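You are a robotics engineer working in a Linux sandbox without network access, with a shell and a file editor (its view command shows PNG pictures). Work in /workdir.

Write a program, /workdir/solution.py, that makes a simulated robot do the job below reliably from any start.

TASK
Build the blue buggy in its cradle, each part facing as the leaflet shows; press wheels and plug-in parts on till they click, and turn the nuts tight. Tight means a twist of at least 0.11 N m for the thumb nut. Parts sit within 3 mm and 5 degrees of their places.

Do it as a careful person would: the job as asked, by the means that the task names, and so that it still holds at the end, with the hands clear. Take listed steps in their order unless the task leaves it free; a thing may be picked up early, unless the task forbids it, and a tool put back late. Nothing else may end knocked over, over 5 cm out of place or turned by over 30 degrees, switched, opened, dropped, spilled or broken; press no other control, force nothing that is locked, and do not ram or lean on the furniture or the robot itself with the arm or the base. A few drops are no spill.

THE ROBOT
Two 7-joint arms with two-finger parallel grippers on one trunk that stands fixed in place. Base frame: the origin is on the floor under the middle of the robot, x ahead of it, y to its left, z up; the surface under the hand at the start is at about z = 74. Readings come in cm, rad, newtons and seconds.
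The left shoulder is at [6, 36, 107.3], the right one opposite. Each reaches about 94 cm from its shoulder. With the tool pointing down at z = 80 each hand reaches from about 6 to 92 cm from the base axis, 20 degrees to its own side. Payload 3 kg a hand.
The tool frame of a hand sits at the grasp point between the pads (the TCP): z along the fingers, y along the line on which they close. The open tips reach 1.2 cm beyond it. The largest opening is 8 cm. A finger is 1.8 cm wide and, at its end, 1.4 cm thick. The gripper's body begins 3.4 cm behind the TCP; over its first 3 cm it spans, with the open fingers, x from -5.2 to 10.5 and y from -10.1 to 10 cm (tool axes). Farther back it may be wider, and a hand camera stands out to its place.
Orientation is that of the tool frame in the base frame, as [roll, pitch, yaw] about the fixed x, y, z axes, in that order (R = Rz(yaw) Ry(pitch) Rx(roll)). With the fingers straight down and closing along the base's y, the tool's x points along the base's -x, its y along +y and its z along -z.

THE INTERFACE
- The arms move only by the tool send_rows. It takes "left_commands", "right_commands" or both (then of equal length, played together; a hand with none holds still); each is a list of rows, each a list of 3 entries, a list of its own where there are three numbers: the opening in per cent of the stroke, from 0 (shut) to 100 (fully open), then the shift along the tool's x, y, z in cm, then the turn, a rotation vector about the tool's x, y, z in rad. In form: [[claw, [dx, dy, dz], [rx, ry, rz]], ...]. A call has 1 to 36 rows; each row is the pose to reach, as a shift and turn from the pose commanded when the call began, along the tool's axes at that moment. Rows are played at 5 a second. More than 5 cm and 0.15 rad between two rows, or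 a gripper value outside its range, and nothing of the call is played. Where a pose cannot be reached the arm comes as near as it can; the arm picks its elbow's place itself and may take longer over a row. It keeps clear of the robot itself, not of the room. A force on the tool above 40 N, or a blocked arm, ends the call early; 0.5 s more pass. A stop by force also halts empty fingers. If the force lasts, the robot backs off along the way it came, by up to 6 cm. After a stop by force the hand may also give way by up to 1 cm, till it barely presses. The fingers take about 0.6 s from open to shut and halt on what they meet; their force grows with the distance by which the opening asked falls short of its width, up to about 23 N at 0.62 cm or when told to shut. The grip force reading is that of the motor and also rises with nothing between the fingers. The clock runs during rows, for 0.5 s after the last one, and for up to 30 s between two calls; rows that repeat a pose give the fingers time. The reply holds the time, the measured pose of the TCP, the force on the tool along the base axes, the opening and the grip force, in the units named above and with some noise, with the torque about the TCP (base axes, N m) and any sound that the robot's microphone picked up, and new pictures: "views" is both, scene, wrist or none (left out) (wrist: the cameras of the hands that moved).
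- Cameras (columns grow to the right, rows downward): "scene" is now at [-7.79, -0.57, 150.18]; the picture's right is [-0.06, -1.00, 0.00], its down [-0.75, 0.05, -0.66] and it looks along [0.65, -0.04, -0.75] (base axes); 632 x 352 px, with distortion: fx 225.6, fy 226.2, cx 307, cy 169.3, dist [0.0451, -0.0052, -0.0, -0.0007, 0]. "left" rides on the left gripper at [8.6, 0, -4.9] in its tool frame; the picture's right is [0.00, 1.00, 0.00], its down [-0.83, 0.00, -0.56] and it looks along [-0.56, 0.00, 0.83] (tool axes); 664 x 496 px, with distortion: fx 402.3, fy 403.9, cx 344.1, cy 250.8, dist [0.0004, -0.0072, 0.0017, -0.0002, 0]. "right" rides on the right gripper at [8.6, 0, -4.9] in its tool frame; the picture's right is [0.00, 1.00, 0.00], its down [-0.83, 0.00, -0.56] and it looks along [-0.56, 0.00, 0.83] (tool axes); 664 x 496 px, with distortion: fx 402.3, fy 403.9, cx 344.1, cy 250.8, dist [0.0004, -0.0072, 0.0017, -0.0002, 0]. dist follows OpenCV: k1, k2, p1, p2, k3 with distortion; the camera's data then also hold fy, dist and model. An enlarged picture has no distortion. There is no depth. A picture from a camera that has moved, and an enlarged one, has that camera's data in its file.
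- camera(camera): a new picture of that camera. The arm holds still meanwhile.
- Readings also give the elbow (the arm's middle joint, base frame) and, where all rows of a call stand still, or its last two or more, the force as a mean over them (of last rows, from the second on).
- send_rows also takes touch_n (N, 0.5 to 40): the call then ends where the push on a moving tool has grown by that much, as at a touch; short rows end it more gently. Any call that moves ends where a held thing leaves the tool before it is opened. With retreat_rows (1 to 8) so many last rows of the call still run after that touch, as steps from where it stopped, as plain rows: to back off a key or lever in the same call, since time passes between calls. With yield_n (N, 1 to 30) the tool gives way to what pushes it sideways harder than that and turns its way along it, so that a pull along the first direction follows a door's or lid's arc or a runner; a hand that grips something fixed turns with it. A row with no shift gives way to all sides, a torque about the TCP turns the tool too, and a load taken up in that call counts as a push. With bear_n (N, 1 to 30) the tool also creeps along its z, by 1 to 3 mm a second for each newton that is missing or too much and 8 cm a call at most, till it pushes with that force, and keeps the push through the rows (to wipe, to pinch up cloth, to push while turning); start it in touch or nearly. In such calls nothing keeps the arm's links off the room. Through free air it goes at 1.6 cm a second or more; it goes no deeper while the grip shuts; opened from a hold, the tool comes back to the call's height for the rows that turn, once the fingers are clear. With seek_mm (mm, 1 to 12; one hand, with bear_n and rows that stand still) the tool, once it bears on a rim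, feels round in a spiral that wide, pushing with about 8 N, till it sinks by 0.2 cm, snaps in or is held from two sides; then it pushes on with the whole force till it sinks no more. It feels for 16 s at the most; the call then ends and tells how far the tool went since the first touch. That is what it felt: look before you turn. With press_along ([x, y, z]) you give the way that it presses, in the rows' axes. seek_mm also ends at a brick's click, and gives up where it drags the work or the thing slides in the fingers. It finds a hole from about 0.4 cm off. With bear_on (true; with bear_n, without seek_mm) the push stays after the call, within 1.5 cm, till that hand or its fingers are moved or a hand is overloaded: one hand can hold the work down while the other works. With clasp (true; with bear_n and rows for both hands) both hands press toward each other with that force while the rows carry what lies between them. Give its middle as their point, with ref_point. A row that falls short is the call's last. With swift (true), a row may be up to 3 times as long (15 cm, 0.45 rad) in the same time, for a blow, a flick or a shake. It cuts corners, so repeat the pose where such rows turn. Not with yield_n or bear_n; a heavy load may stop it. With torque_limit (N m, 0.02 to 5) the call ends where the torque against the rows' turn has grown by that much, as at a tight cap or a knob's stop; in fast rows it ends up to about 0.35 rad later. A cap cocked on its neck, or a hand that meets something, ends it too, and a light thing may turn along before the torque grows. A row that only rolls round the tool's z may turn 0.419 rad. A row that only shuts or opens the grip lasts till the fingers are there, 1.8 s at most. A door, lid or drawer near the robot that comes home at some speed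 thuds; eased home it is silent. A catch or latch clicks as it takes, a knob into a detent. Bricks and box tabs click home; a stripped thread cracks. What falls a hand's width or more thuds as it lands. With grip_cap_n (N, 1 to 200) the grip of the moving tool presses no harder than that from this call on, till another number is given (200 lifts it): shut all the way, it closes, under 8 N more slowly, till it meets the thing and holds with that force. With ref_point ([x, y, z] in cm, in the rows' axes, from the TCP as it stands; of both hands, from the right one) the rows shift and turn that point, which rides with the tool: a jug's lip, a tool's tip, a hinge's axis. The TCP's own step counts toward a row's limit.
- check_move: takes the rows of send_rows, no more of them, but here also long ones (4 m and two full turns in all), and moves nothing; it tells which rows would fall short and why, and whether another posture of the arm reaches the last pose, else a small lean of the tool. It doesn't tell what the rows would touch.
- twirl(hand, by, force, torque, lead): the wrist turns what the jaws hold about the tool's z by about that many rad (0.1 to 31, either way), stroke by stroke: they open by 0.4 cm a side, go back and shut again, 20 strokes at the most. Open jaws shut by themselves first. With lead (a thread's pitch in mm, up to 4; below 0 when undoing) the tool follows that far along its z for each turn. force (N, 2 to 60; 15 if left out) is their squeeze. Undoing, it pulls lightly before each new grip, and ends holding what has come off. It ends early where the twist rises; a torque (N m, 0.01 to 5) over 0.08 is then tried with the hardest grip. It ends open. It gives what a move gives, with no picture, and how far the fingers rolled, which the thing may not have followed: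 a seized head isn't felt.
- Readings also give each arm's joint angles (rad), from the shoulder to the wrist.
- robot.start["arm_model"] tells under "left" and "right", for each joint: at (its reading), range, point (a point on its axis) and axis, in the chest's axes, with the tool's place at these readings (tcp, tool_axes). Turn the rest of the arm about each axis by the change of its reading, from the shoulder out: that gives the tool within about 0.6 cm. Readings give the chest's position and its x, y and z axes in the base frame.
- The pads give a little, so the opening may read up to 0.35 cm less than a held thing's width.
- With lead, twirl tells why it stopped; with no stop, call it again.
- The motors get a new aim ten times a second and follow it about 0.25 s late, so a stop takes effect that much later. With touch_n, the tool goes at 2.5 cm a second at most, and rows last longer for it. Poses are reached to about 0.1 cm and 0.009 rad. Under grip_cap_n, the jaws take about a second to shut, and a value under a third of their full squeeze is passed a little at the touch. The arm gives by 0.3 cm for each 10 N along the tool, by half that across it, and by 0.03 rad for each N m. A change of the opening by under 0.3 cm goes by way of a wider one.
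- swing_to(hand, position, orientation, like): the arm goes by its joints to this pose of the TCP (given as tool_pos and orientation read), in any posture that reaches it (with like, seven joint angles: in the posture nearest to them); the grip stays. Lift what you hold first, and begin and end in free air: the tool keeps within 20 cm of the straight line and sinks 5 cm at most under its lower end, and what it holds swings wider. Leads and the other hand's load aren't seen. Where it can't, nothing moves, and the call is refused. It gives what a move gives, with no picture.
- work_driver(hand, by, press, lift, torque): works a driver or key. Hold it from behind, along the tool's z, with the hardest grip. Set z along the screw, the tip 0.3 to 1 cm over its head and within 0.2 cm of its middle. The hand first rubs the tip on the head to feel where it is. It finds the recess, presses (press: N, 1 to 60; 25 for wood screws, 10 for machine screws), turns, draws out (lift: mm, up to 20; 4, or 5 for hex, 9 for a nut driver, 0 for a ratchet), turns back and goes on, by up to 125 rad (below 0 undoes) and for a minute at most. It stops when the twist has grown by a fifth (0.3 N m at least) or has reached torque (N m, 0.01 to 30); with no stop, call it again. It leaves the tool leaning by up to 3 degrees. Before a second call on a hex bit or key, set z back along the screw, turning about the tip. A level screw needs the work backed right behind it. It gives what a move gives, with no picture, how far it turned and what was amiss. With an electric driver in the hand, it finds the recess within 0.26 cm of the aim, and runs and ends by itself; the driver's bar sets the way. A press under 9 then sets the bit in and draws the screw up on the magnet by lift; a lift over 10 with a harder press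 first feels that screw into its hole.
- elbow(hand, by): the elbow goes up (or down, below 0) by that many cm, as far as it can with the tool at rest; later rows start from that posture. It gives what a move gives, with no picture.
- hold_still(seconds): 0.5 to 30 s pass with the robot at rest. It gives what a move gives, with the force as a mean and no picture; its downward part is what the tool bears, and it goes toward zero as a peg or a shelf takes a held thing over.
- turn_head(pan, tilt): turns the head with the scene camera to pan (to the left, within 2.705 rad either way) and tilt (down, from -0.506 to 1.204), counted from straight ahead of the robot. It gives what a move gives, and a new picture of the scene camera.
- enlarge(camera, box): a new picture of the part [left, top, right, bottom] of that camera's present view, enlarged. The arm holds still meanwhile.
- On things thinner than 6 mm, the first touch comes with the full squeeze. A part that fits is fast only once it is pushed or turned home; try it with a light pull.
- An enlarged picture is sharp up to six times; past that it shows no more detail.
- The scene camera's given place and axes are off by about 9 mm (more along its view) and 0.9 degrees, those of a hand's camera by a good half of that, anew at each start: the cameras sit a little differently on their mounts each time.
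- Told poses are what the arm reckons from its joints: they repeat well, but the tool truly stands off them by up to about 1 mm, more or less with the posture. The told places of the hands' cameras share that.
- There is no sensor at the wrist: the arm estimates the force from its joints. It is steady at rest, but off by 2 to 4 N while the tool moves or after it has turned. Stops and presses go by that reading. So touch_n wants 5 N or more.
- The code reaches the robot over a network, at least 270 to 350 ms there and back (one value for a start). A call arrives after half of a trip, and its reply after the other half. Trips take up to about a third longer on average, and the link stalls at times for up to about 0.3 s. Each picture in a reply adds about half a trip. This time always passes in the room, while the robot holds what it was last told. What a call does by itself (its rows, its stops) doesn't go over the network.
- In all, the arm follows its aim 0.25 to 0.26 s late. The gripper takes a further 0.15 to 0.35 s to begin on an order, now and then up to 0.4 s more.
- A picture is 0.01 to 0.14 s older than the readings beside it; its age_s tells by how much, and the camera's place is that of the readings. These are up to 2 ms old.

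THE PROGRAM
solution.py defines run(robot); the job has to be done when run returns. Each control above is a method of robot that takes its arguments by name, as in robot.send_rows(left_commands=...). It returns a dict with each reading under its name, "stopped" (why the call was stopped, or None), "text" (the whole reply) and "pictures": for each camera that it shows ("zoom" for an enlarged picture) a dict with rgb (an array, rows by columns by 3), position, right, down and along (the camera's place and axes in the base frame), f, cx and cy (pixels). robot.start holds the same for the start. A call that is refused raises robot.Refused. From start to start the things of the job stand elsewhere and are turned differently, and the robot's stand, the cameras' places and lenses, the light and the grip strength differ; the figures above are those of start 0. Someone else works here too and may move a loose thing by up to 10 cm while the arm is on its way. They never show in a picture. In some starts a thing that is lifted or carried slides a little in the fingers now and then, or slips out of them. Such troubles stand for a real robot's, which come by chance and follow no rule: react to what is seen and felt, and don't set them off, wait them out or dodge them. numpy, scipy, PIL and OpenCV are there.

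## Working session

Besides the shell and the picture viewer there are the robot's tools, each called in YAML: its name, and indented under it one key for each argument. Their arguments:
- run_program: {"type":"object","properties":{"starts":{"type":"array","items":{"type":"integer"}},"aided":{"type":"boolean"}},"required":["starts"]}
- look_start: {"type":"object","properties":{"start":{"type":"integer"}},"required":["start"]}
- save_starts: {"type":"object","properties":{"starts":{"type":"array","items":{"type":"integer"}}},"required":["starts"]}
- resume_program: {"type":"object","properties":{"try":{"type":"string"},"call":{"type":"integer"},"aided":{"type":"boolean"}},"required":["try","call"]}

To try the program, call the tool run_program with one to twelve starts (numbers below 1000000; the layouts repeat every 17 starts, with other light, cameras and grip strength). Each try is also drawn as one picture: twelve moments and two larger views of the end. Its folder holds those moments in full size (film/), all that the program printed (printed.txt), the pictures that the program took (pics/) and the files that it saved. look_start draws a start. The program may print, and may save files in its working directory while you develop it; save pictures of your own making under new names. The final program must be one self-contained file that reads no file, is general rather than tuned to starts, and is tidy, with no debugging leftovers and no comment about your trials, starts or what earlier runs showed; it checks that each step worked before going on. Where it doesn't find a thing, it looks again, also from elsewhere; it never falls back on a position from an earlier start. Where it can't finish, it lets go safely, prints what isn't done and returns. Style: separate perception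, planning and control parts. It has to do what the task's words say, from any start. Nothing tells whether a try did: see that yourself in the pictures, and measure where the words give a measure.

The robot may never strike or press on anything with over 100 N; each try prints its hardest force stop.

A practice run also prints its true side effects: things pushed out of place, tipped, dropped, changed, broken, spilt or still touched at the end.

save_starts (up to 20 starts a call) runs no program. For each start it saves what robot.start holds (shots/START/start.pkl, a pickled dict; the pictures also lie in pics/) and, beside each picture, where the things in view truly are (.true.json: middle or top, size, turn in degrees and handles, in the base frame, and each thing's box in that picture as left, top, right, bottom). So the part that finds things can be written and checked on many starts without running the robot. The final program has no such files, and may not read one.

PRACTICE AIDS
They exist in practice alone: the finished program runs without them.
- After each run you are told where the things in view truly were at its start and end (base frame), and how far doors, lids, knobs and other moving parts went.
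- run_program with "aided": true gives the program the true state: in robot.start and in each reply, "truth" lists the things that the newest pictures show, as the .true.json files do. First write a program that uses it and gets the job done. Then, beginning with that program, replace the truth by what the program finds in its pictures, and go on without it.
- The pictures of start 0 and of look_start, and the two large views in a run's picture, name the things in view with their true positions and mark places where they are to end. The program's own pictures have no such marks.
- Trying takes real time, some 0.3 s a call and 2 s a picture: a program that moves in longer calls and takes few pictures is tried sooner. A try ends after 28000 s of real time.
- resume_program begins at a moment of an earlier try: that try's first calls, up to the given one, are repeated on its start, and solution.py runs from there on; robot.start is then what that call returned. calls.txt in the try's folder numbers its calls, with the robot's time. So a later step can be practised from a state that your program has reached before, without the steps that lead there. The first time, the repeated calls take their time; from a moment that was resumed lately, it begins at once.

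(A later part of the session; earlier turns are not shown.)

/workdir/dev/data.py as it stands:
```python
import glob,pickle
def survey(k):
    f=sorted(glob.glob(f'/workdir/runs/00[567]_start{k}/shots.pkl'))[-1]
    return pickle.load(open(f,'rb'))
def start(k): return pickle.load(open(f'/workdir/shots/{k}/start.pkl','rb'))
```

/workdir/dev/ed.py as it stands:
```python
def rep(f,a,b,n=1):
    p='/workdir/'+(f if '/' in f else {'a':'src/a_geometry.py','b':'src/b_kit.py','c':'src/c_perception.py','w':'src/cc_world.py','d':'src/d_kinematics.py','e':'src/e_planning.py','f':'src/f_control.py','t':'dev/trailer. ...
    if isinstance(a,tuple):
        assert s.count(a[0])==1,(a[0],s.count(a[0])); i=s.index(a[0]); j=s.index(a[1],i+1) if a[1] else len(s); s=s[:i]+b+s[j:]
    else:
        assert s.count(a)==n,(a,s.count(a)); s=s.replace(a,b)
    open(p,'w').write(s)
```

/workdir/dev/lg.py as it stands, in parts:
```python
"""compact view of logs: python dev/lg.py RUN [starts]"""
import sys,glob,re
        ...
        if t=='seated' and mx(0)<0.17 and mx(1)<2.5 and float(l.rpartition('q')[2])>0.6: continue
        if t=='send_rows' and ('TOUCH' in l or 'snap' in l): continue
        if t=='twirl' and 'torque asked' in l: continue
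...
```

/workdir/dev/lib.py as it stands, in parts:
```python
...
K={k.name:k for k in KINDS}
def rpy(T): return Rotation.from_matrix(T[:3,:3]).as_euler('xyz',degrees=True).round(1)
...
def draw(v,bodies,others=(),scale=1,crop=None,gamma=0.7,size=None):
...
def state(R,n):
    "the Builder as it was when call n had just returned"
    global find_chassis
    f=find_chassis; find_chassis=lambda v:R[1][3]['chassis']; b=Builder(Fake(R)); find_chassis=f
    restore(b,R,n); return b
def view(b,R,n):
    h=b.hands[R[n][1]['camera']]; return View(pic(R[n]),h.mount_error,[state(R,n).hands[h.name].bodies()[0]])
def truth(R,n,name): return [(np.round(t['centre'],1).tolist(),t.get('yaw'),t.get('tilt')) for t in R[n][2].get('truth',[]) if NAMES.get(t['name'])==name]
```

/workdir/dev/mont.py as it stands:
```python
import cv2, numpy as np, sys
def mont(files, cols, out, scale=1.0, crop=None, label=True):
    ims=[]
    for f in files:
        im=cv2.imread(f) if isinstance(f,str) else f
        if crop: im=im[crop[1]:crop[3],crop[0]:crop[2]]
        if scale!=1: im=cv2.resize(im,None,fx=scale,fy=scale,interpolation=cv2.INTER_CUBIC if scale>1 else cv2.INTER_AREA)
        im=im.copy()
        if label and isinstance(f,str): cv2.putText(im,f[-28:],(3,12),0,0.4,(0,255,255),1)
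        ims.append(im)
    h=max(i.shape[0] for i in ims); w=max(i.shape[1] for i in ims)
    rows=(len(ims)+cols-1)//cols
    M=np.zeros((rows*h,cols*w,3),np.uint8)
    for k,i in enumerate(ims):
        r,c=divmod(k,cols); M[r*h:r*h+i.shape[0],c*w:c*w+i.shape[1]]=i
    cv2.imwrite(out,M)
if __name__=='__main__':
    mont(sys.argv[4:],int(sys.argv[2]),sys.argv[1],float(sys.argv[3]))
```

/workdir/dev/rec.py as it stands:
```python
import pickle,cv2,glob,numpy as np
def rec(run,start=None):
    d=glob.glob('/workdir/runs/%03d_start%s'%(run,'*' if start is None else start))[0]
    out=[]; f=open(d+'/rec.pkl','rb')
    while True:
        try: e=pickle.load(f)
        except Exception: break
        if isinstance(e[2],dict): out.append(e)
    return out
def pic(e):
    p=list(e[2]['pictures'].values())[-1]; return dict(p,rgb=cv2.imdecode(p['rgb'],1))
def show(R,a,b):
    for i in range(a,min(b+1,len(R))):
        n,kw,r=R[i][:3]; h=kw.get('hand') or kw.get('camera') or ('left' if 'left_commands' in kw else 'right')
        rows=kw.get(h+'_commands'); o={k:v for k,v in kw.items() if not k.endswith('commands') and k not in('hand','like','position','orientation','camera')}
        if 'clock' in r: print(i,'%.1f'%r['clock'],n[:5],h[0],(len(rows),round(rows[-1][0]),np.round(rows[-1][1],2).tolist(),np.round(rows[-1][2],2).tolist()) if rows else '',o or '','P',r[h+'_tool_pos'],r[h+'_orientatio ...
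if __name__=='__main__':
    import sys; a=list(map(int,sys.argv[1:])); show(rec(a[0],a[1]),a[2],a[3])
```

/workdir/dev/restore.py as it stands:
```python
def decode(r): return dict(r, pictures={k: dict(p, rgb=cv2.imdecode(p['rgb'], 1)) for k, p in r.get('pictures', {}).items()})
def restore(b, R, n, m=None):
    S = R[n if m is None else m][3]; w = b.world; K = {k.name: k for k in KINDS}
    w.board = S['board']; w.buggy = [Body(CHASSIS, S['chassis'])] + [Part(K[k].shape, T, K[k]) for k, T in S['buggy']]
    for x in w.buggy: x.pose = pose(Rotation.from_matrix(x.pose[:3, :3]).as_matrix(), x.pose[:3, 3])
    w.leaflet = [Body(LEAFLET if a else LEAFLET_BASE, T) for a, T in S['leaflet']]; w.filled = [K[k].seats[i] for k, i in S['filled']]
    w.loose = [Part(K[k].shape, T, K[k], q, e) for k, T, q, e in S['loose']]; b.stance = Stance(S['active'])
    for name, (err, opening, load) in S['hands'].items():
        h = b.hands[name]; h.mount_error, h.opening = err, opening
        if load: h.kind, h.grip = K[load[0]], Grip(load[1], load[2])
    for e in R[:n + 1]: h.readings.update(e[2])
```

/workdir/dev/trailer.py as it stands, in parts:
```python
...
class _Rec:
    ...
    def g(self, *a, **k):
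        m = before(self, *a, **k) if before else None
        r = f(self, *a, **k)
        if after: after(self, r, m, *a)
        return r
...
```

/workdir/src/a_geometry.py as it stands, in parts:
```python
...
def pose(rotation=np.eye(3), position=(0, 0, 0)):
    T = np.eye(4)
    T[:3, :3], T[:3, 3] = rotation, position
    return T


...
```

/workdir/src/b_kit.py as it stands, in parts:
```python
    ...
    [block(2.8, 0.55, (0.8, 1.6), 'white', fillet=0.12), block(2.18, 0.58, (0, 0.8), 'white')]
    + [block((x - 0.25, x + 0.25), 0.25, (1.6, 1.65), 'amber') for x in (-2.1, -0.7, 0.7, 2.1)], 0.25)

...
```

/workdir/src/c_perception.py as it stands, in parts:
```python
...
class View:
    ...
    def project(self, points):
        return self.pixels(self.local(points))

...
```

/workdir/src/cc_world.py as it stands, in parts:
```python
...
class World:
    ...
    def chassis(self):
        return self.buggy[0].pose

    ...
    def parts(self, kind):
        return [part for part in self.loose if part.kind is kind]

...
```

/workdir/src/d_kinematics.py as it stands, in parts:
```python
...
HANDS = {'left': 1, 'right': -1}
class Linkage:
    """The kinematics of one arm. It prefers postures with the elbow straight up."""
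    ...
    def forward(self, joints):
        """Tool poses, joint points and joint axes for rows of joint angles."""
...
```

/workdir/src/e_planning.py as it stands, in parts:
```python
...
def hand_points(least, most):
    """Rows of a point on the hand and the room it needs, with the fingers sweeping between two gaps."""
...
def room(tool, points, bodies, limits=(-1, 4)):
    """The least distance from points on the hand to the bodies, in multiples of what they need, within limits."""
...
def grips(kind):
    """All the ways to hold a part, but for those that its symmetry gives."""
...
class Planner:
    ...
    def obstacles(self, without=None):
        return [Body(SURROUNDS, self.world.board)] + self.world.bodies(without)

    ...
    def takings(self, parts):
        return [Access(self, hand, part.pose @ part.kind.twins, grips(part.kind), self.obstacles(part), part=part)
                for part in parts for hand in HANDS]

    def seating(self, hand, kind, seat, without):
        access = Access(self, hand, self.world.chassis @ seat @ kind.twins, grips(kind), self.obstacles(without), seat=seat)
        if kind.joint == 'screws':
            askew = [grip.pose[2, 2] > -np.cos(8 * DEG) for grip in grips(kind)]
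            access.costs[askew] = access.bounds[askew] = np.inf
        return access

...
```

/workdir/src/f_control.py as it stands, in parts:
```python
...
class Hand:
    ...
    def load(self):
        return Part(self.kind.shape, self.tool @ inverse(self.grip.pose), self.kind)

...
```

```bash
cd /workdir && cat > dev/t37.py <<'EOF'
exec(open('/workdir/dev/lib.py').read())
S=set()
for d in sorted(glob.glob('/workdir/runs/0[12][90]_start*')):
    if not os.path.exists(d+'/rec.pkl'): continue
    f=open(d+'/rec.pkl','rb')
    while True:
        try: e=pickle.load(f)
        except Exception: break
        if e[0]=='start': L={h:Linkage(e[2],h) for h in HANDS}
        if e[0]=='swing_to':
            h=e[1]['hand']; g=np.array(e[1]['like']); s=-HANDS[h]
            if g[0]*s>0.95:
                P=L[h].forward(g[None])[1][0]*[1,s,1]
                S.add((round(g[0]*s,2),h[0],isinstance(e[2],dict),*(tuple(int(x) for x in 2*np.round(p/2)) for p in (P[3],P[5],np.array(e[1]['position'])*[1,s,1]))))
last=None
for s in sorted(S):
    if last!=s[:3]: print(*s)
    last=s[:3]
EOF
python dev/t37.py; grep -v -E "REFUSED|refused|buggy|stock|gap|examine|PLAN" runs/020_start21/log.txt | tail -8 | cut -c1-150; python dev/rec.py 20 19 99 109
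```

```text
0.95 r True (10, -30, 138) (26, -8, 110) (32, 0, 90)
0.96 r True (10, -30, 140) (30, -4, 116) (36, 2, 96)
0.97 r True (12, -28, 138) (26, -8, 108) (32, 0, 88)
0.98 r True (10, -30, 138) (30, 0, 118) (34, 6, 98)
0.99 r True (16, -22, 136) (34, 6, 114) (38, 16, 94)
1.0 r True (14, -24, 138) (28, 0, 110) (34, 8, 90)
1.01 r True (12, -26, 138) (30, 4, 120) (34, 10, 98)
1.02 r True (14, -24, 136) (30, 2, 110) (34, 10, 90)
1.03 r True (14, -24, 136) (26, -2, 108) (32, 6, 88)
1.04 r True (10, -30, 140) (26, -2, 118) (32, 4, 96)
1.05 r True (8, -30, 140) (26, -2, 118) (30, 6, 98)
1.06 r True (12, -26, 138) (28, 4, 118) (34, 10, 96)
1.07 r True (12, -26, 138) (28, 6, 120) (32, 12, 98)
1.08 r True (10, -28, 138) (26, 0, 118) (32, 6, 96)
1.09 r True (16, -16, 132) (30, 10, 108) (34, 18, 88)
1.1 r True (14, -18, 134) (26, 4, 104) (30, 12, 82)
1.11 r True (10, -26, 138) (26, 4, 118) (28, 16, 100)
1.12 r True (12, -22, 136) (26, 4, 110) (30, 14, 90)
1.13 r True (14, -18, 134) (30, 16, 120) (30, 24, 100)
1.14 r True (10, -26, 138) (22, -2, 108) (26, 6, 88)
1.15 r True (12, -24, 138) (26, 8, 122) (30, 16, 100)
1.16 r True (8, -32, 140) (20, -2, 118) (24, 6, 98)
1.17 r False (16, -10, 122) (26, 24, 104) (30, 32, 84)
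1.17 r True (10, -26, 138) (22, 0, 110) (26, 10, 90)
1.18 r False (16, -10, 124) (26, 22, 106) (30, 32, 86)
1.18 r True (12, -20, 134) (26, 14, 118) (30, 22, 98)
1.19 r True (8, -30, 140) (20, 2, 120) (24, 8, 98)
1.2 r False (16, -12, 126) (26, 22, 108) (28, 30, 88)
1.2 r True (12, -18, 134) (24, 10, 110) (28, 20, 90)
1.21 r False (16, -10, 124) (26, 22, 106) (30, 32, 86)
1.21 r True (10, -24, 138) (18, -4, 104) (30, 0, 86)
1.22 r False (12, -22, 136) (22, 10, 116) (26, 18, 96)
1.22 r True (10, -22, 136) (22, 10, 116) (26, 18, 96)
1.23 r False (14, -14, 130) (24, 20, 110) (26, 30, 90)
1.23 r True (10, -22, 136) (22, 12, 122) (26, 20, 100)
1.24 r False (14, -14, 130) (24, 18, 110) (30, 30, 92)
1.24 r True (10, -22, 136) (22, 12, 122) (26, 20, 100)
1.25 r False (12, -16, 132) (22, 18, 116) (24, 28, 96)
1.25 r True (12, -16, 132) (22, 18, 116) (26, 28, 96)
1.26 r False (12, -16, 132) (22, 18, 116) (24, 28, 96)
1.26 r True (10, -22, 136) (22, 12, 122) (26, 20, 100)
1.27 r False (12, -16, 132) (22, 18, 116) (26, 28, 96)
1.27 r True (10, -22, 136) (22, 14, 122) (24, 22, 100)
1.28 r False (12, -16, 132) (20, 18, 116) (24, 28, 96)
1.28 r True (10, -22, 136) (22, 12, 122) (26, 20, 100)
1.29 r False (12, -16, 132) (20, 18, 116) (24, 28, 96)
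1.29 r True (12, -18, 134) (18, 6, 104) (30, 12, 86)
1.3 r False (10, -20, 136) (20, 12, 116) (22, 24, 96)
1.3 r True (10, -22, 136) (22, 14, 122) (24, 22, 102)
1.31 r False (12, -16, 132) (20, 18, 116) (22, 28, 96)
1.31 r True (10, -22, 136) (20, 14, 122) (24, 22, 102)
1.32 r False (10, -20, 136) (20, 16, 122) (22, 24, 102)
1.33 r False (10, -20, 136) (18, 14, 118) (22, 24, 98)
1.33 r True (12, -14, 130) (18, 12, 100) (30, 14, 84)
1.34 r False (10, -20, 136) (20, 16, 122) (22, 24, 102)
1.35 r False (10, -20, 136) (20, 16, 122) (22, 24, 102)
1.37 r False (10, -18, 134) (18, 16, 120) (20, 26, 98)
1.41 r True (8, -28, 138) (10, -12, 102) (26, -6, 88)
1.43 r False (8, -16, 134) (14, 18, 116) (16, 28, 96)
1.49 r False (8, -16, 132) (10, 22, 122) (14, 32, 100)
359 747s TROUBLE the left arm did not get there (stopped (left hand): the arm was blocked; the commanded pose is now the measured one)
375 782s TROUBLE the left hand fell 29.9 cm short (None)
393 821s send_rows stopped in row 4 (left hand): the arm was blocked (forearm on something outside) F [-2.7, -0.8, -1.4]
393 821s TROUBLE the left hand fell 30.0 cm short (stopped in row 4 (left hand): the arm was blocked (forearm on something outside); the commanded pos
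394 822s swing_to stopped (left hand): the arm was blocked F [-2.9, -0.8, -1.4]
394 822s TROUBLE the left arm did not get there (stopped (left hand): the arm was blocked; the commanded pose is now the measured one)
408 857s TROUBLE the left hand fell 30.5 cm short (None)
409 861s END real 1060s cpu 97s
99 205.2 send_ l (1, 32, [-0.0, -0.0, 0.03], [0.0, -0.0, 0.0])  P [52.35, 33.86, 84.31] [3.138, 0.0, 3.084] F [0.1, -0.7, -0.1] T -0.07 g 2.55 0.1 
101 208.8 send_ l (9, 32, [0.03, -0.09, 5.01], [0.0, 0.0, 0.0]) {'touch_n': 8} P [52.34, 33.76, 79.27] [-3.136, 0.002, 3.075] F [-1.4, 0.7, 2.4] T 0.18 g 2.55 0.0 
102 210.1 send_ l (1, 0, [0.0, 0.0, 0.0], [0.0, 0.0, 0.0]) {'grip_cap_n': 200} P [52.39, 33.73, 79.3] [-3.136, 0.002, 3.075] F [-1.2, 0.5, -0.3] T -0.06 g 1.06 40.4 stopped in row 1 (left hand): the force on the tool passed i
103 211.7 send_ l (4, 0, [-0.01, -0.02, -5.89], [-0.0, 0.0, -0.0])  P [52.39, 33.71, 85.23] [-3.135, 0.002, 3.075] F [-2.8, 1.0, -0.4] T -0.14 g 1.06 40.1 
104 213.8 swing l   P [48.61, 2.39, 89.79] [-3.142, 0.002, 2.358] F [-1.2, 1.4, -0.4] T 0.16 g 1.06 39.9 
106 216.1 send_ l (4, 0, [0.03, 0.04, 2.01], [0.0, 0.0, -0.0])  P [48.62, 2.51, 87.76] [-3.14, -0.002, 2.358] F [-0.7, 2.1, 1.4] T 0.27 g 1.06 40.4 
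108 220.6 send_ l (18, 0, [-0.1, 0.0, 5.88], [-0.0, -0.0, 0.0]) {'touch_n': 7} P [48.75, 2.38, 82.31] [-3.14, -0.002, 2.358] F [-0.7, -1.4, 0.0] T -0.09 g 1.06 39.6 stopped in row 15 (left hand): the force on the tool changed
109 227.2 send_ l (8, 0, [0.0, 0.0, 0.0], [0.0, 0.0, 0.0]) {'bear_n': 7, 'seek_mm': 4, 'press_along': [-0.001881955831727169, 0.0015730621556746568, 0.9999969918543261]} P [48.69, 2.49, 82.33] [3.141, 0.009, 2.36] F [1.4, -1.5, -1.7] T -0.25 g 1.06 40.8 stopped in row 8 (left hand): it sank and bears again, or is
```

```bash
cd /workdir && cat > dev/t38.py <<'EOF'
"joint view of calls: run start a b"
exec(open('/workdir/dev/lib.py').read())
run,k,a,z=map(int,sys.argv[1:]); R=rec(run,k); L={h:Linkage(R[0][2],h) for h in HANDS}
for n in range(a,z+1):
    name,kw,r=R[n][:3]; h=kw.get('hand') or ('left' if 'left_commands' in kw else 'right')
    if name in('swing_to','send_rows'):
        q=np.array(r[h+'_joint angles']); print(n,name[:5],h[0],np.round(r[h+'_tool_pos']),'q',q,'like',np.array(kw.get('like',[])),'elbow',np.round(r[h+'_elbow']),'wrist',L[h].forward(q[None])[1][0][5].round(),(r['stopped'] or '')[-60:-45])
EOF
grep -E "TROUBLE" runs/020_start21/log.txt | grep -v refused | head -5 | cut -c1-100; python dev/t38.py 20 21 350 360; python dev/t38.py 20 19 233 242
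```

```text
358 746s TROUBLE the left hand fell 30.1 cm short (stopped in row 4 (left hand): the arm was blocked
359 747s TROUBLE the left arm did not get there (stopped (left hand): the arm was blocked; the comma
375 782s TROUBLE the left hand fell 29.9 cm short (None)
393 821s TROUBLE the left hand fell 30.0 cm short (stopped in row 4 (left hand): the arm was blocked
394 822s TROUBLE the left arm did not get there (stopped (left hand): the arm was blocked; the comma
351 swing r [36. 30. 89.] q [ 1.05  0.73  0.05  1.47  0.3   0.94 -1.71] like [ 1.09  0.74  0.    1.47  0.34  0.95 -1.73] elbow [ 19. -12. 125.] wrist [ 35.  20. 109.] 
353 swing r [ 55. -16. 114.] q [ 0.41 -0.1  -0.06  2.02  0.15  1.22 -1.06] like [ 0.32 -0.1   0.03  2.02  0.15  1.22 -1.06] elbow [ 11. -34. 140.] wrist [ 47. -21. 134.] 
354 swing r [ 31. -47. 118.] q [-0.41 -0.93  0.    2.56  0.    1.51 -0.41] like [-0.41 -0.93 -0.    2.56  0.    1.51 -0.41] elbow [-13. -28. 133.] wrist [ 23. -43. 139.] 
355 swing l [ 30.  38. 119.] q [-0.04 -1.28 -0.02  2.75 -0.02  1.39 -0.93] like [-0.08 -1.28 -0.    2.75 -0.    1.39 -0.95] elbow [-22.  35. 124.] wrist [ 15.  37. 136.] 
356 swing l [ 28.  34. 119.] q [ 0.13 -1.45 -0.02  2.84 -0.04  1.33 -1.18] like [ 0.1  -1.46 -0.01  2.84 -0.01  1.33 -1.21] elbow [-24.  40. 119.] wrist [ 12.  36. 134.] 
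357 swing l [ 27.  31. 119.] q [ 0.28 -1.63 -0.01  2.94 -0.02  1.27 -1.47] like [ 0.25 -1.63 -0.    2.94 -0.    1.27 -1.48] elbow [-25.  45. 114.] wrist [  9.  35. 132.] 
358 send_ l [ 27.  31. 112.] q [ 0.74 -1.72 -0.31  3.04 -0.51  1.4  -1.03] like [] elbow [-16.  60. 110.] wrist [ 12.  39. 127.] mething outside
359 swing l [ 27.  31. 112.] q [ 0.74 -1.72 -0.3   3.04 -0.51  1.4  -1.02] like [-0.41 -0.93 -0.    2.56 -0.    1.51 -0.41] elbow [-16.  60. 111.] wrist [ 12.  39. 127.]  arm was blocke
360 swing l [ 31.  47. 118.] q [-0.42 -0.92  0.    2.56  0.    1.51 -0.41] like [-0.41 -0.93 -0.    2.56 -0.    1.51 -0.41] elbow [-12.  28. 133.] wrist [ 23.  44. 139.] 
233 swing l [37. 15. 91.] q [ 0.47 -0.25  0.04  2.9  -1.17  0.22  0.09] like [ 0.51 -0.25 -0.    2.89 -1.17  0.24  0.08] elbow [  6.  36. 140.] wrist [ 28.  23. 110.] 
234 swing l [25. 27. 83.] q [ 0.53  0.07 -0.3   2.79 -2.77 -0.28  0.62] like [ 0.59  0.07 -0.36  2.79 -2.76 -0.28  0.6 ] elbow [ 16.  33. 138.] wrist [ 34.  29. 104.] 
235 send_ l [25. 30. 81.] q [ 0.57  0.15 -0.38  2.81 -2.87 -0.2   0.41] like [] elbow [ 18.  32. 137.] wrist [ 34.  31. 101.] 
237 send_ l [25. 30. 76.] q [ 0.08  0.32 -0.02  2.8  -2.61 -0.02  0.01] like [] elbow [ 24.  35. 135.] wrist [33. 34. 96.] 
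238 send_ l [25. 30. 76.] q [ 0.08  0.32 -0.02  2.8  -2.61 -0.02  0.01] like [] elbow [ 24.  35. 135.] wrist [33. 34. 96.] 
239 send_ l [25. 30. 83.] q [ 1.32  0.08 -1.13  2.82 -2.88 -0.3   0.42] like [] elbow [ 15.  32. 138.] wrist [ 34.  31. 104.] 
240 swing l [41. 22. 85.] q [ 1.14  0.07 -0.89  2.74 -1.67  0.11  0.26] like [ 1.1   0.07 -0.85  2.74 -1.68  0.11  0.27] elbow [ 15.  32. 138.] wrist [ 36.  29. 105.] 
241 swing l [46. 26. 86.] q [ 0.9   0.06 -0.59  2.65 -0.49  0.52  0.12] like [ 0.87  0.06 -0.57  2.65 -0.48  0.52  0.11] elbow [ 15.  32. 138.] wrist [ 38.  26. 107.] 
242 swing l [ 46.   0. 105.] q [ 0.52  0.03 -0.11  2.49  1.91  1.33 -0.2 ] like [ 0.41  0.03  0.    2.49  1.91  1.34 -0.2 ] elbow [ 14.  32. 139.] wrist [ 41.  21. 112.] 
```

```bash
cd /workdir && grep -E "deck" runs/020_start22/log.txt | head -4 | cut -c1-150; cat > dev/t39.py <<'EOF'
exec(open('/workdir/dev/lib.py').read())
R=rec(20,22); b=state(R,151); w=b.world; P=b.planner; k=K['deck']; parts=w.parts(k)
for a in P.takings(parts)+[P.seating(h,k,k.seats[0],parts[0]) for h in HANDS]:
    c=[a.best(i).cost for i in range(len(a.holds))]; print(a.hand,len(c),np.isfinite(a.bounds).sum(),[(i,round(x,1)) for i,x in enumerate(c) if np.isfinite(x)])
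for i,g in enumerate(grips(k)):
    if g.pose[2,2]<-0.5:
        T=parts[0].pose@g.pose; print(i,g.pose[:3,3],g.pose[:3,2],[(j,round(r,1)) for j,o in enumerate(P.obstacles(parts[0])) if (r:=room(T,hand_points(1.5,2.1),[o]))<2],[(j,round(r,1)) for j,o in enumerate(P.obstacles(parts[0])) if (r:=room(w.chassis@k.seats[0]@g.pose,hand_points(1.5,2.1),[o]))<2])
print([(p.kind.name,p.middle) for p in w.loose], w.leaflet[0].pose[:3,3])
EOF
python dev/t39.py
```

```text
140 289s TROUBLE no hand can get at the deck
151 309s examine deck [51.2 -7.3 77.3] [0 0 -176] q1.14 err[-0.05 0.08 -0.07] 2 moved 0.12 0.01
151 309s TROUBLE no hand can get at the deck
161 331s examine deck [51.2 -7.3 77.3] [0 0 -176] q1.13 err[-0.03 0.07 -0.07] 2 moved 0.02 0.00
left 46 2 []
right 46 2 []
left 46 2 [(0, np.float64(0.0)), (1, np.float64(0.2))]
right 46 2 [(0, np.float64(0.0)), (1, np.float64(0.2))]
0 [0.1  0.   1.35] [ 0.  0. -1.] [(7, np.float64(-0.2)), (12, np.float64(0.6))] []
1 [0.1  0.   1.35] [ 0.  0. -1.] [(7, np.float64(-0.2)), (12, np.float64(0.6))] []
[('deck', array([51.25, -7.37, 77.29])), ('computer', array([ 42.58, -23.2 ,  76.79])), ('wheel', array([ 29.16, -23.75,  76.43])), ('wheel', array([33.09, 42.24, 75.16])), ('driver', array([56.33,  7.56, 76.88])), ('sensor', array([26.28, -2.2 , 76.07])), ('strip', array([28.17, 19.63, 76.6 ])), ('strip', array([64.31, 33.94, 74.77])), ('nut', array([26.29, 11.72, 74.58])), ('nut', array([40.97, 34.42, 76.35])), ('nut', array([29.17, 29.59, 76.33])), ('nut', array([46.96, 46.85, 74.54]))] [63.46  4.84 73.99]
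```

```bash
cd /workdir && python - <<'EOF'
exec(open('/workdir/dev/ed.py').read())
rep('dev/lg.py',"if t=='send_rows' and ('TOUCH' in l or 'snap' in l): continue","if t=='send_rows' and ('TOUCH' in l or 'snap' in l or 'it sank' in l) or t=='REFUSED': continue\n        if t=='SEEK': l=l.partition(' stop')[0]")
EOF
python dev/lg.py 20 49 18 24 25 | cut -c1-125 | grep -v "refused"
```

```text
== 18 L1
52 125s confirm False motor [36.6 19.4 76.8] [0 0 0] q0.91 err[4.36 5. -0.09] [0. 0. 0.] [0. 0. 0.] q [-0.05 0.42]
52 125s TROUBLE the motor does not lie as it did
60 142s forgot motor [36.6 19.4 76.8] [0 0 0] q0.00 err[4.36 5. -0.09]
139 288s confirm True spacer [62.6 38.9 75.8] [0 0 70] q0.84 err[0.05 0.01 -0.08] [0.14 0.01 0.02] [0. 0. 0.] q [0.48 0.53]
192 388s SEEK [0.19 -0.08 -0.31] [0.3 0.4 -0.3]
263 532s PLAN computer [25.1 -12.9 76.1] [-90 0 102] q0.98 | r lean68 w6.6 c3.2 | r lean22 w6.6 c1.1 [1. 0.] 0s
269 547s TROUBLE the right hand fell 0.4 cm short (None)
327 672s SEEK [-0.2 -0.09 0.02] [-0. -1.3 0.5]
327 672s push False [-0.17 -0.13 0.48] [-0.1 -1.2 0.4] dF [1.1 -2.7 -3.9]
331 695s SEEK [-0.06 0.39 -0.04] [0. -2. -1.1]
331 695s push False [-0.05 0.42 0.42] [-0. -2.1 -1.2] dF [-1.7 -0.6 12. ]
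332 696s TROUBLE the right hand fell 0.4 cm short (None)
368 778s SEEK [0.26 0.2 0.02] [0.1 0.9 0.4]
368 778s push False [0.18 0.2 0.18] [-0.1 0.7 0.2] dF [-4.4 -1.3 -1.7]
372 802s SEEK [0. 0.2 -0.01] [0.1 -0.4 -1.8]
372 802s push False [-0.02 0.22 0.15] [0.1 -0.4 -2. ] dF [-10.1 -0.4 11.6]
373 804s TROUBLE the right hand fell 0.6 cm short (None)
411 899s SEEK [-0.09 0.44 -0.01] [-0. -0.3 -0.3]
411 899s push False [-0.07 0.47 0.12] [-0.1 -0.4 -0.4] dF [-1.7 -11.2 8.1]
412 900s TROUBLE the left hand fell 0.6 cm short (None)
448 981s SEEK [-0.2 -0.55 -0.01] [-0. -1.6 0.1]
448 981s push False [-0.19 -0.57 0.08] [0.1 -1.7 0.1] dF [-2.7 1.8 -2. ]
454 996s SEEK [0.16 0.03 0. ] [-0. 0.1 -0.2]
454 996s push False [0.14 0.01 0.09] [0.2 0.2 -0.2] dF [1.7 0.4 0.4]
458 1020s SEEK [-0.12 0.3 0. ] [-0. -0.1 -1.4]
458 1020s push False [-0.13 0.29 0.07] [0.1 -0.3 -1.2] dF [-9.4 -3.2 10.5]
459 1021s TROUBLE the left hand fell 0.4 cm short (None)
493 1097s held [-0.07 -0.03 -0.09] [0.1 7.3 0. ] q [0.63 0.76]
497 1109s SEEK [-0.27 0.23 -0.69] [-0.3 -0.2 0. ]
497 1109s push False [-0.22 0.15 -0.02] [-0.2 -0.1 -0.3] dF [-6.5 1.4 0.1]
499 1111s held [-0.03 0.03 -0.13] [0.1 -6.5 0. ] q [0.71 0.8 ]
538 1189s END real 1979s cpu 110s
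== 24 L7
139 286s SEEK [0.14 0.16 -5. ] [0.1 0.1 -0.5]
275 555s PLAN driver [50.4 -34.6 75.1] [-180 0 -13] q1.01 | l lean34 w3.4 c1.8 | r lean23 w1.6 c0.4 [0.6 0. ] HANDOVER 1s
316 645s PLAN None | - | - SPOT 52s
316 645s TROUBLE no hand can get at the strip
328 699s examine strip [47.9 35.4 76.6] [2 0 70] q0.58 2 moved 0.09 0.04
332 706s examine strip [47.9 35.4 76.6] [-1 0 -110] q0.55 2 moved 0.10 0.02
332 706s PLAN None | - | - SPOT 53s
332 706s TROUBLE no hand can get at the strip
342 755s examine strip [47.9 35.4 76.6] [-2 0 70] q0.56 2 moved 0.06 0.06
346 762s examine strip [47.9 35.4 76.6] [3 0 -110] q0.58 2 moved 0.07 0.07
346 762s PLAN None | - | - SPOT 52s
346 762s TROUBLE no hand can get at the strip
356 811s examine strip [47.9 35.4 76.6] [-1 0 70] q0.56 2 moved 0.05 0.01
360 817s examine strip [47.9 35.4 76.6] [1 0 -110] q0.55 2 moved 0.01 0.04
360 817s PLAN None | - | - SPOT 49s
360 817s TROUBLE no hand can get at the strip
370 866s examine strip [47.9 35.4 76.6] [-2 0 70] q0.60 2 moved 0.07 0.02
374 873s examine strip [47.9 35.4 76.6] [1 0 -111] q0.56 2 moved 0.03 0.00
374 873s PLAN None | - | - SPOT 49s
374 873s TROUBLE no hand can get at the strip
384 922s examine strip [47.9 35.4 76.6] [-2 0 70] q0.60 2 moved 0.06 0.00
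388 929s examine strip [47.9 35.4 76.6] [2 0 -110] q0.60 2 moved 0.01 0.02
388 929s PLAN None | - | - SPOT 51s
388 929s TROUBLE no hand can get at the strip
398 979s examine strip [47.9 35.4 76.6] [-1 0 70] q0.54 2 moved 0.05 0.01
432 1045s PLAN strip [41.7 43. 74.7] [0 0 -82] q0.71 | l lean11 w1.2 c0.6 | l lean11 w1.2 c0.1 SPOT 6s
436 1057s confirm False strip [41.7 43. 74.7] [0 0 -82] q0.71 [0. 0. 0.] [0. 0. 0.] q [0.68 0.8 ]
436 1057s TROUBLE the strip does not lie as it did
448 1083s examine strip [41.6 44.3 74.8] [0 0 -82] q0.79 2 moved 1.26 0.00
448 1083s PLAN strip [41.6 44.3 74.8] [0 0 -82] q0.79 | l lean11 w1.2 c0.7 | l lean11 w1.2 c0.1 SPOT 6s
481 1157s END real 1754s cpu 421s
== 25 L8
190 374s PLAN nut [31.5 14.9 74.8] [-175 90 -1] q1.05 | r lean56 w2.0 c2.1 | r lean11 w2.0 c1.6 SPOT 6s
209 418s examine nut [50.4 12.9 76.3] [0 0 -28] q1.11 err[0.02 0.09 -0.08] 2 moved 0.37 0.39
222 441s PLAN nut [31.6 6.8 74.8] [-163 -90 164] q1.05 | l lean56 w2.0 c2.1 | l lean11 w2.0 c1.6 SPOT 3s
242 484s examine nut [51. 13.3 76.4] [0 0 -146] q1.11 err[0.01 0.04 -0.04] 2 moved 0.45 0.39
275 554s SEEK [0.43 -0.79 -0.11] [0.1 -0. 0.6]
275 554s push False [0.42 -0.24 -0.13] [0.1 -0.1 0.5] dF [0.7 -2.4 0.2]
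336 680s PLAN sensor [61.4 -41.1 74.7] [-161 -90 -100] q1.09 | r lean11 w4.4 c0.4 | l lean45 w1.5 c1.7 [-5.7 0. ] HANDOVER 2s
349 712s TROUBLE the fingers closed to 0.8 cm on the sensor
377 770s PLAN sensor [54.6 -20.6 76.6] [145 -90 -115] q1.04 | l lean22 w4.4 c1.3 | r lean0 w1.5 c0.6 [-5.7 0. ] HANDOVER 2s
401 822s PLAN None | - | - SPOT 55s
401 822s TROUBLE no hand can get at the strip
412 873s examine strip [33.7 23.4 76.5] [1 0 -132] q0.60 2 moved 0.09 0.02
416 882s examine strip [33.6 23.4 76.5] [0 0 48] q0.69 2 moved 0.07 0.00
416 882s PLAN None | - | - SPOT 54s
416 882s TROUBLE no hand can get at the strip
426 931s examine strip [33.7 23.4 76.5] [1 0 -132] q0.54 2 moved 0.06 0.01
479 1032s END real 1459s cpu 222s
== 49 L15
42 105s SEEK [-0.01 -0.28 -0.61] [-0.3 0.3 0.1]
63 140s seated motor [0.24 0.04 0.28] [0.6 -0.3 0.2] q0.94
69 150s seated motor [0.29 0.04 0.4 ] [0.6 -6.8 0.5] q0.99
69 150s TROUBLE the motor does not sit in its place
106 221s SEEK [-0.11 -0.1 -0.81] [-0. 0.3 -0.3]
126 259s SEEK [-0.14 -0.28 -5.18] [-0.3 0.3 -0. ]
142 288s SEEK [-0.21 -0.13 -5.17] [0.2 0.4 -0. ]
158 316s SEEK [-0.19 -0.08 -5.16] [-0.2 -0.3 -0. ]
176 352s SEEK [-0.03 -0.1 -5.12] [-0.3 -0.7 0.1]
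192 381s SEEK [-0.26 -0.23 -1.37] [0.1 -1.1 -0.4]
208 412s SEEK [0.18 -0.19 -0.43] [0. -0. -4.1]
223 441s SEEK [-0.2 -0.29 -0.52] [0. 0. 0.]
237 475s SEEK [0.14 0.22 -0.69] [0.1 -0. 0.1]
239 478s PLAN nut [41.1 8.6 76.3] [0 0 126] q1.01 | r lean23 w2.0 c0.8 | r lean23 w2.0 c0.9 SPOT 4s
286 580s SEEK [-0.18 0.79 -0.11] [0.4 -0.1 -0.7] heard: snap
300 604s buggy 0.54 [0.05 0.09 0.09] [0. 0.1 -2.9]
304 619s SEEK [0.3 -0.94 -0.23] [0.4 -0.3 1.7]
304 619s push False [0.28 -0.44 -0.26] [0.6 -0.3 1.1] dF [-8.2 13.8 -0.9]
310 632s SEEK [-0.28 -0.79 0.08] [0.3 0.1 -0. ] heard: snap
328 670s SEEK [-0.29 -0.1 -0.67] [-0.2 -0.3 0. ] heard: snap
343 698s SEEK [-0.12 -0.17 -0.6 ] [0.3 0.1 -0.1] heard: snap
358 739s SEEK [-0.25 -0.17 -0.32] [0.3 -1.6 0.6]
358 739s push False [-0.27 -0.25 0.12] [0.4 -1.3 0.9] dF [5. -4.1 -8.8]
362 753s SEEK [-0.22 -0.17 -0.27] [0.6 -1. -0.1]
362 753s push False [-0.23 -0.21 0.14] [0.5 -0.8 -0.1] dF [0.2 0.9 4.1]
366 769s SEEK [-0.04 0.31 0.01] [-0. 0.2 -0.4]
366 769s push False [-0.02 0.25 0.13] [0.3 -0. -0.1] dF [-1.1 -0.8 -1. ]
372 794s SEEK [-0.22 -0.42 -0.04] [0.5 0.6 1.1]
372 794s push False [-0.33 -0.4 0.12] [0.3 0.7 1.2] dF [-5.3 -1. 11. ]
373 796s TROUBLE the right hand fell 0.4 cm short (None)
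409 885s SEEK [0.08 0.3 0. ] [0.4 1.1 0.3]
409 885s push False [0.07 0.35 0.16] [0.1 0.9 0.7] dF [-6.2 4.7 4.5]
413 900s SEEK [0.04 0.06 -0.03] [0.1 0.5 -1. ]
413 900s push False [-0. 0.05 0.1 ] [0. 0.3 -1.2] dF [-0.9 -2.9 5.2]
417 913s SEEK [-0.23 -0.18 0. ] [-0. -0.8 2.1]
417 913s push False [-0.22 -0.16 0.08] [-0.1 -1.2 2.1] dF [0. 2.7 2. ]
421 927s SEEK [-0.07 -0.26 -0.04] [0. -1.7 -1. ]
421 927s push False [-0.1 -0.24 0.11] [-0.2 -1.8 -1.2] dF [-0.4 -2.1 3.7]
422 928s TROUBLE the sensor does not go home
460 1018s SEEK [-0.06 0.53 -0.03] [-0.4 0.4 -1.6]
460 1018s push False [-0.14 0.53 0.13] [-0.1 0.6 -1.8] dF [-5.3 -12.5 9.1]
461 1020s TROUBLE the left hand fell 0.7 cm short (None)
497 1106s SEEK [0.14 0.25 0. ] [0.1 0.7 -1.1]
497 1106s push False [0.15 0.21 0.04] [0.3 0.5 -1.1] dF [4.1 -4.3 2.2]
498 1108s TROUBLE the left hand fell 0.4 cm short (None)
535 1182s SEEK [-0.16 -0.01 -0.7 ] [0.1 0.3 -0.1] heard: snap
552 1213s SEEK [-0.14 -0.14 -0.6 ] [0.1 0.2 0.1] heard: snap
556 1218s PLAN strip [65.9 37.8 74.7] [0 0 -95] q0.84 | l lean0 w1.2 c0.1 | l lean0 w1.2 c0.0 SPOT 6s
590 1292s END real 2319s cpu 118s
```

```bash
cd /workdir && grep -E "strip" runs/020_start24/log.txt | grep -v -E "TROUBLE|examine" | cut -c1-130; grep -h "PLAN sensor" runs/020_start18/log.txt runs/020_start49/log.txt | cut -d'|' -f2- ; cat > dev/t33.py <<'EOF'
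exec(open('/workdir/dev/lib.py').read())
ims=[]
for k,ns in (24,(326,328,436)),(25,(410,412)):
  R=rec(20,k)
  for n in ns:
    b=state(R,n+3); restore(b,R,n,n+3); v=view(b,R,n); p=min(b.world.loose,key=lambda p:np.linalg.norm(v.project(p.middle)-v.size/2))
    ims.append(draw(v,[p],size=400,crop=1.5))
mont(ims,3,'/workdir/dev/v.png',1)
EOF
rm dev/v.png; python dev/t33.py
```

```text
416 1011s found strip [41.7 43. 74.7] [0 0 -82] q0.71
416 1011s PLAN strip [47.9 35.4 76.6] [0 0 70] q1.00 | l lean11 w5.6 c0.3 | l lean11 w5.6 c1.0 [0. -4.2] 1s
419 1020s confirm True strip [47.9 35.4 76.6] [0 0 70] q1.00 [-0.01 0.06 0. ] [-0. -0.1 -0. ] q [1.04 1.04]
431 1043s seated strip [-0. -0.05 -0.1 ] [1.3 -0.1 -0.1] q0.69
432 1045s PLAN strip [41.7 43. 74.7] [0 0 -82] q0.71 | l lean11 w1.2 c0.6 | l lean11 w1.2 c0.1 SPOT 6s
436 1057s confirm False strip [41.7 43. 74.7] [0 0 -82] q0.71 [0. 0. 0.] [0. 0. 0.] q [0.68 0.8 ]
448 1083s PLAN strip [41.6 44.3 74.8] [0 0 -82] q0.79 | l lean11 w1.2 c0.7 | l lean11 w1.2 c0.1 SPOT 6s
451 1096s confirm True strip [41.6 44.3 74.8] [0 0 -82] q0.79 [0.01 0.08 -0.01] [0. -0. -0.] q [0.95 0.96]
465 1122s PLAN strip [54.2 22.7 76.5] [0 0 -30] q1.03 | l lean0 w5.6 c0.4 | l lean0 w5.6 c1.0 [0. 4.2] 0s
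468 1129s confirm True strip [54.1 22.7 76.6] [0 0 -30] q1.03 [-0.03 -0.03 0.01] [0.1 -0. -0.2] q [0.94 0.95]
479 1152s seated strip [0.02 -0.02 -0.08] [0.9 -0.1 0.1] q1.08
 r lean11 w4.4 c0.1 | r lean11 w4.4 c0.4 [-5.7 0. ] 0s
 r lean0 w4.4 c0.3 | r lean0 w4.4 c0.2 [-5.7 0. ] 0s
 l lean0 w4.4 c0.2 | l lean0 w4.4 c0.1 [-5.7 0. ] 0s
 l lean0 w4.4 c0.3 | l lean0 w4.4 c0.2 [-5.7 0. ] 0s
 l lean11 w1.5 c1.3 | l lean11 w1.5 c0.7 [-5.7 0. ] 0s
 r lean0 w4.4 c0.1 | r lean0 w4.4 c0.2 [-5.7 0. ] 0s
 r lean0 w4.4 c0.5 | r lean0 w4.4 c0.0 [-5.7 0. ] 0s
 l lean0 w4.4 c0.3 | l lean0 w4.4 c0.0 [-5.7 0. ] 0s
 l lean0 w4.4 c0.6 | l lean0 w4.4 c0.2 [-5.7 0. ] 0s
 l lean0 w1.5 c0.7 | l lean0 w1.5 c0.6 [-5.7 0. ] 0s
```

View /workdir/dev/v.png

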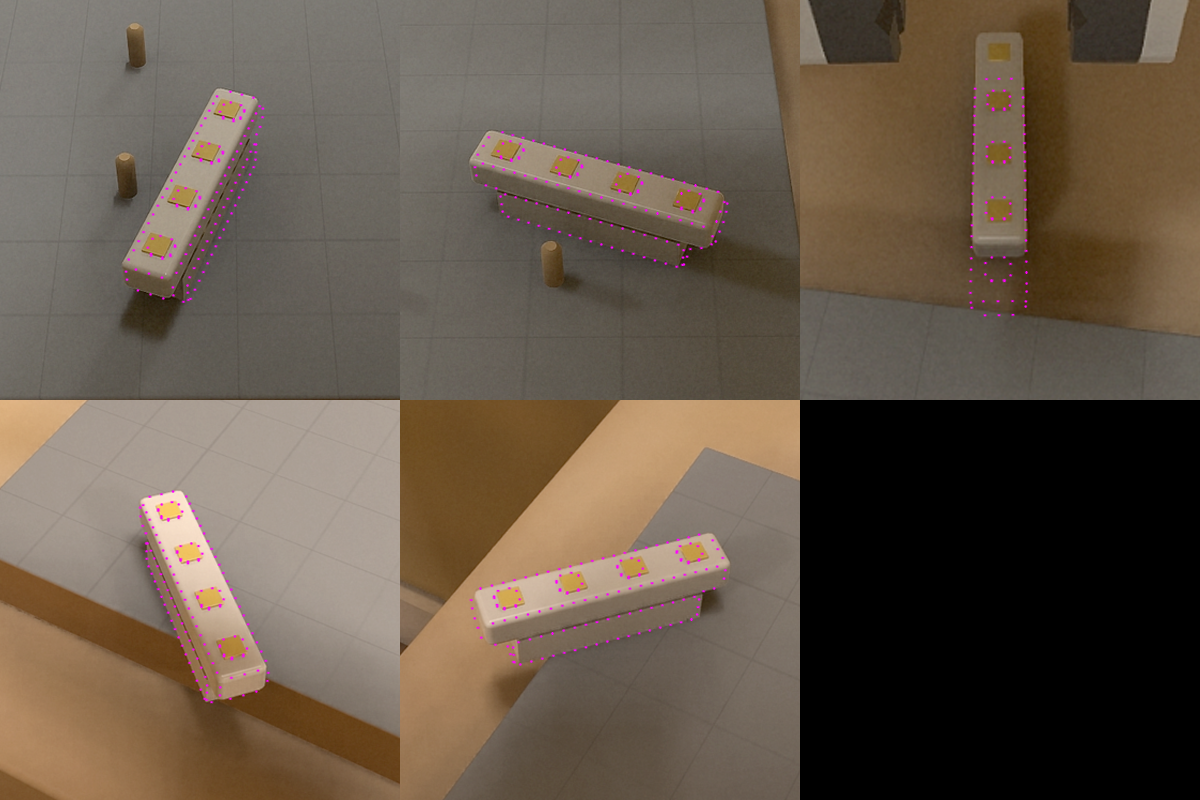

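```bash
cd /workdir && python - <<'EOF'
exec(open('/workdir/dev/ed.py').read())
rep('b',"(1.6, 1.65), 'amber')","(1.6, 1.63), 'amber', outlined=False)")
EOF
cat > dev/t39.py <<'EOF'
exec(open('/workdir/dev/lib.py').read())
for st,n in (24,317),(25,402):
    R=rec(20,st); b=state(R,n); w=b.world; P=b.planner; k=K['strip']; parts=w.parts(k)
    print([(p.kind.name,p.middle,rpy(p.pose),p.quality) for p in w.loose], w.chassis[:3,3], rpy(w.chassis),truth(R,n+2,'strip'))
    for a in P.takings(parts)+[P.seating(h,k,s,parts[0]) for h in HANDS for s in k.seats]:
        c=np.array([a.best(i).cost for i in range(len(a.holds))]); print(a.hand,len(c),np.isfinite(a.bounds).sum(),np.isfinite(c).sum(),c.min())
    for i,g in enumerate(grips(k)):
        if g.pose[2,2]<-0.9 and g.pose[0,3]**2<0.3 and st==24:
            T=w.chassis@k.seats[0]@g.pose; print(i,g.width,g.pose[:3,3],g.pose[:3,2],[(o.kind.name,round(float(r),1)) for j,o in enumerate(w.buggy[1:]) if (r:=room(T,hand_points(g.width+.1,g.width+.45),[o]))<2])
EOF
python dev/t39.py
```

```text
[('strip', array([47.82, 35.45, 76.51]), array([-0.1,  0. , 69.2]), 0), ('strip', array([47.82, 35.45, 76.51]), array([   0.1,   -0. , -110.8]), 0)] [48.04  5.98 78.38] [-0.   0.   0.3] []
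left 340 157 0 inf
right 340 157 0 inf
left 340 157 0 inf
right 340 157 0 inf
left 340 157 28 0.7047173121965274
left 340 157 17 0.5840960102459214
right 340 157 15 0.6377940559351082
right 340 157 28 0.6951886281549857
0 1.16 [0.   0.   1.85] [ 0.  0. -1.] [('computer', -1.0), ('driver', -0.7)]
1 1.16 [0.  0.  2.1] [ 0.  0. -1.] [('computer', -1.0), ('driver', 0.3)]
2 1.16 [0.14 0.   1.84] [-0.2   0.   -0.98] [('computer', -1.0), ('driver', -0.6)]
3 1.16 [0.19 0.   2.08] [-0.2   0.   -0.98] [('computer', -1.0), ('driver', -0.7)]
4 1.16 [0.27 0.   1.8 ] [-0.38  0.   -0.92] [('computer', -0.9), ('driver', -0.4)]
5 1.16 [0.36 0.   2.03] [-0.38  0.   -0.92] [('computer', -1.0), ('driver', -0.3)]
6 1.16 [-0.18  0.    2.16] [-0.38  0.   -0.92] [('computer', -1.0), ('driver', -0.3)]
98 1.16 [-0.27  0.    1.8 ] [ 0.38  0.   -0.92] [('computer', -0.9), ('driver', -1.0)]
99 1.16 [-0.36  0.    2.03] [ 0.38  0.   -0.92] [('computer', -1.0), ('driver', -1.0)]
101 1.16 [0.18 0.   2.16] [ 0.38  0.   -0.92] [('computer', -1.0), ('driver', -1.0)]
102 1.16 [-0.14  0.    1.84] [ 0.2   0.   -0.98] [('computer', -1.0), ('driver', -1.0)]
103 1.16 [-0.19  0.    2.08] [ 0.2   0.   -0.98] [('computer', -1.0), ('driver', -0.7)]
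268 5.6 [0.   0.   1.93] [ 0.  0. -1.] []
269 5.6 [ 0.   -0.14  1.92] [ 0.    0.2  -0.98] []
270 5.6 [ 0.   -0.27  1.88] [ 0.    0.38 -0.92] [('nut', 1.8), ('nut', 1.8), ('driver', 0.4)]
271 5.6 [0.   0.18 2.24] [ 0.    0.38 -0.92] [('driver', 1.6)]
272 5.6 [ 0.   -0.84  1.82] [ 0.    0.38 -0.92] [('computer', 1.0), ('driver', 0.2), ('sensor', 0.6)]
336 5.6 [0.   0.27 1.88] [ 0.   -0.38 -0.92] []
337 5.6 [0.   0.84 1.82] [ 0.   -0.38 -0.92] []
338 5.6 [ 0.   -0.18  2.24] [ 0.   -0.38 -0.92] []
339 5.6 [0.   0.14 1.92] [ 0.   -0.2  -0.98] []
[('strip', array([33.61, 23.33, 76.5 ]), array([  -0.1,    0. , -131.9]), 0), ('strip', array([33.61, 23.33, 76.5 ]), array([  -0.1,    0. , -131.9]), 0)] [48.11 -3.99 78.4 ] [ 0.  -0.   0.1] []
left 340 157 0 inf
right 340 157 0 inf
left 340 157 0 inf
right 340 157 0 inf
left 340 157 29 0.6961674749672347
left 340 157 17 0.5792159058452238
right 340 157 17 0.5825653549006582
right 340 157 29 0.7031648433184665
```

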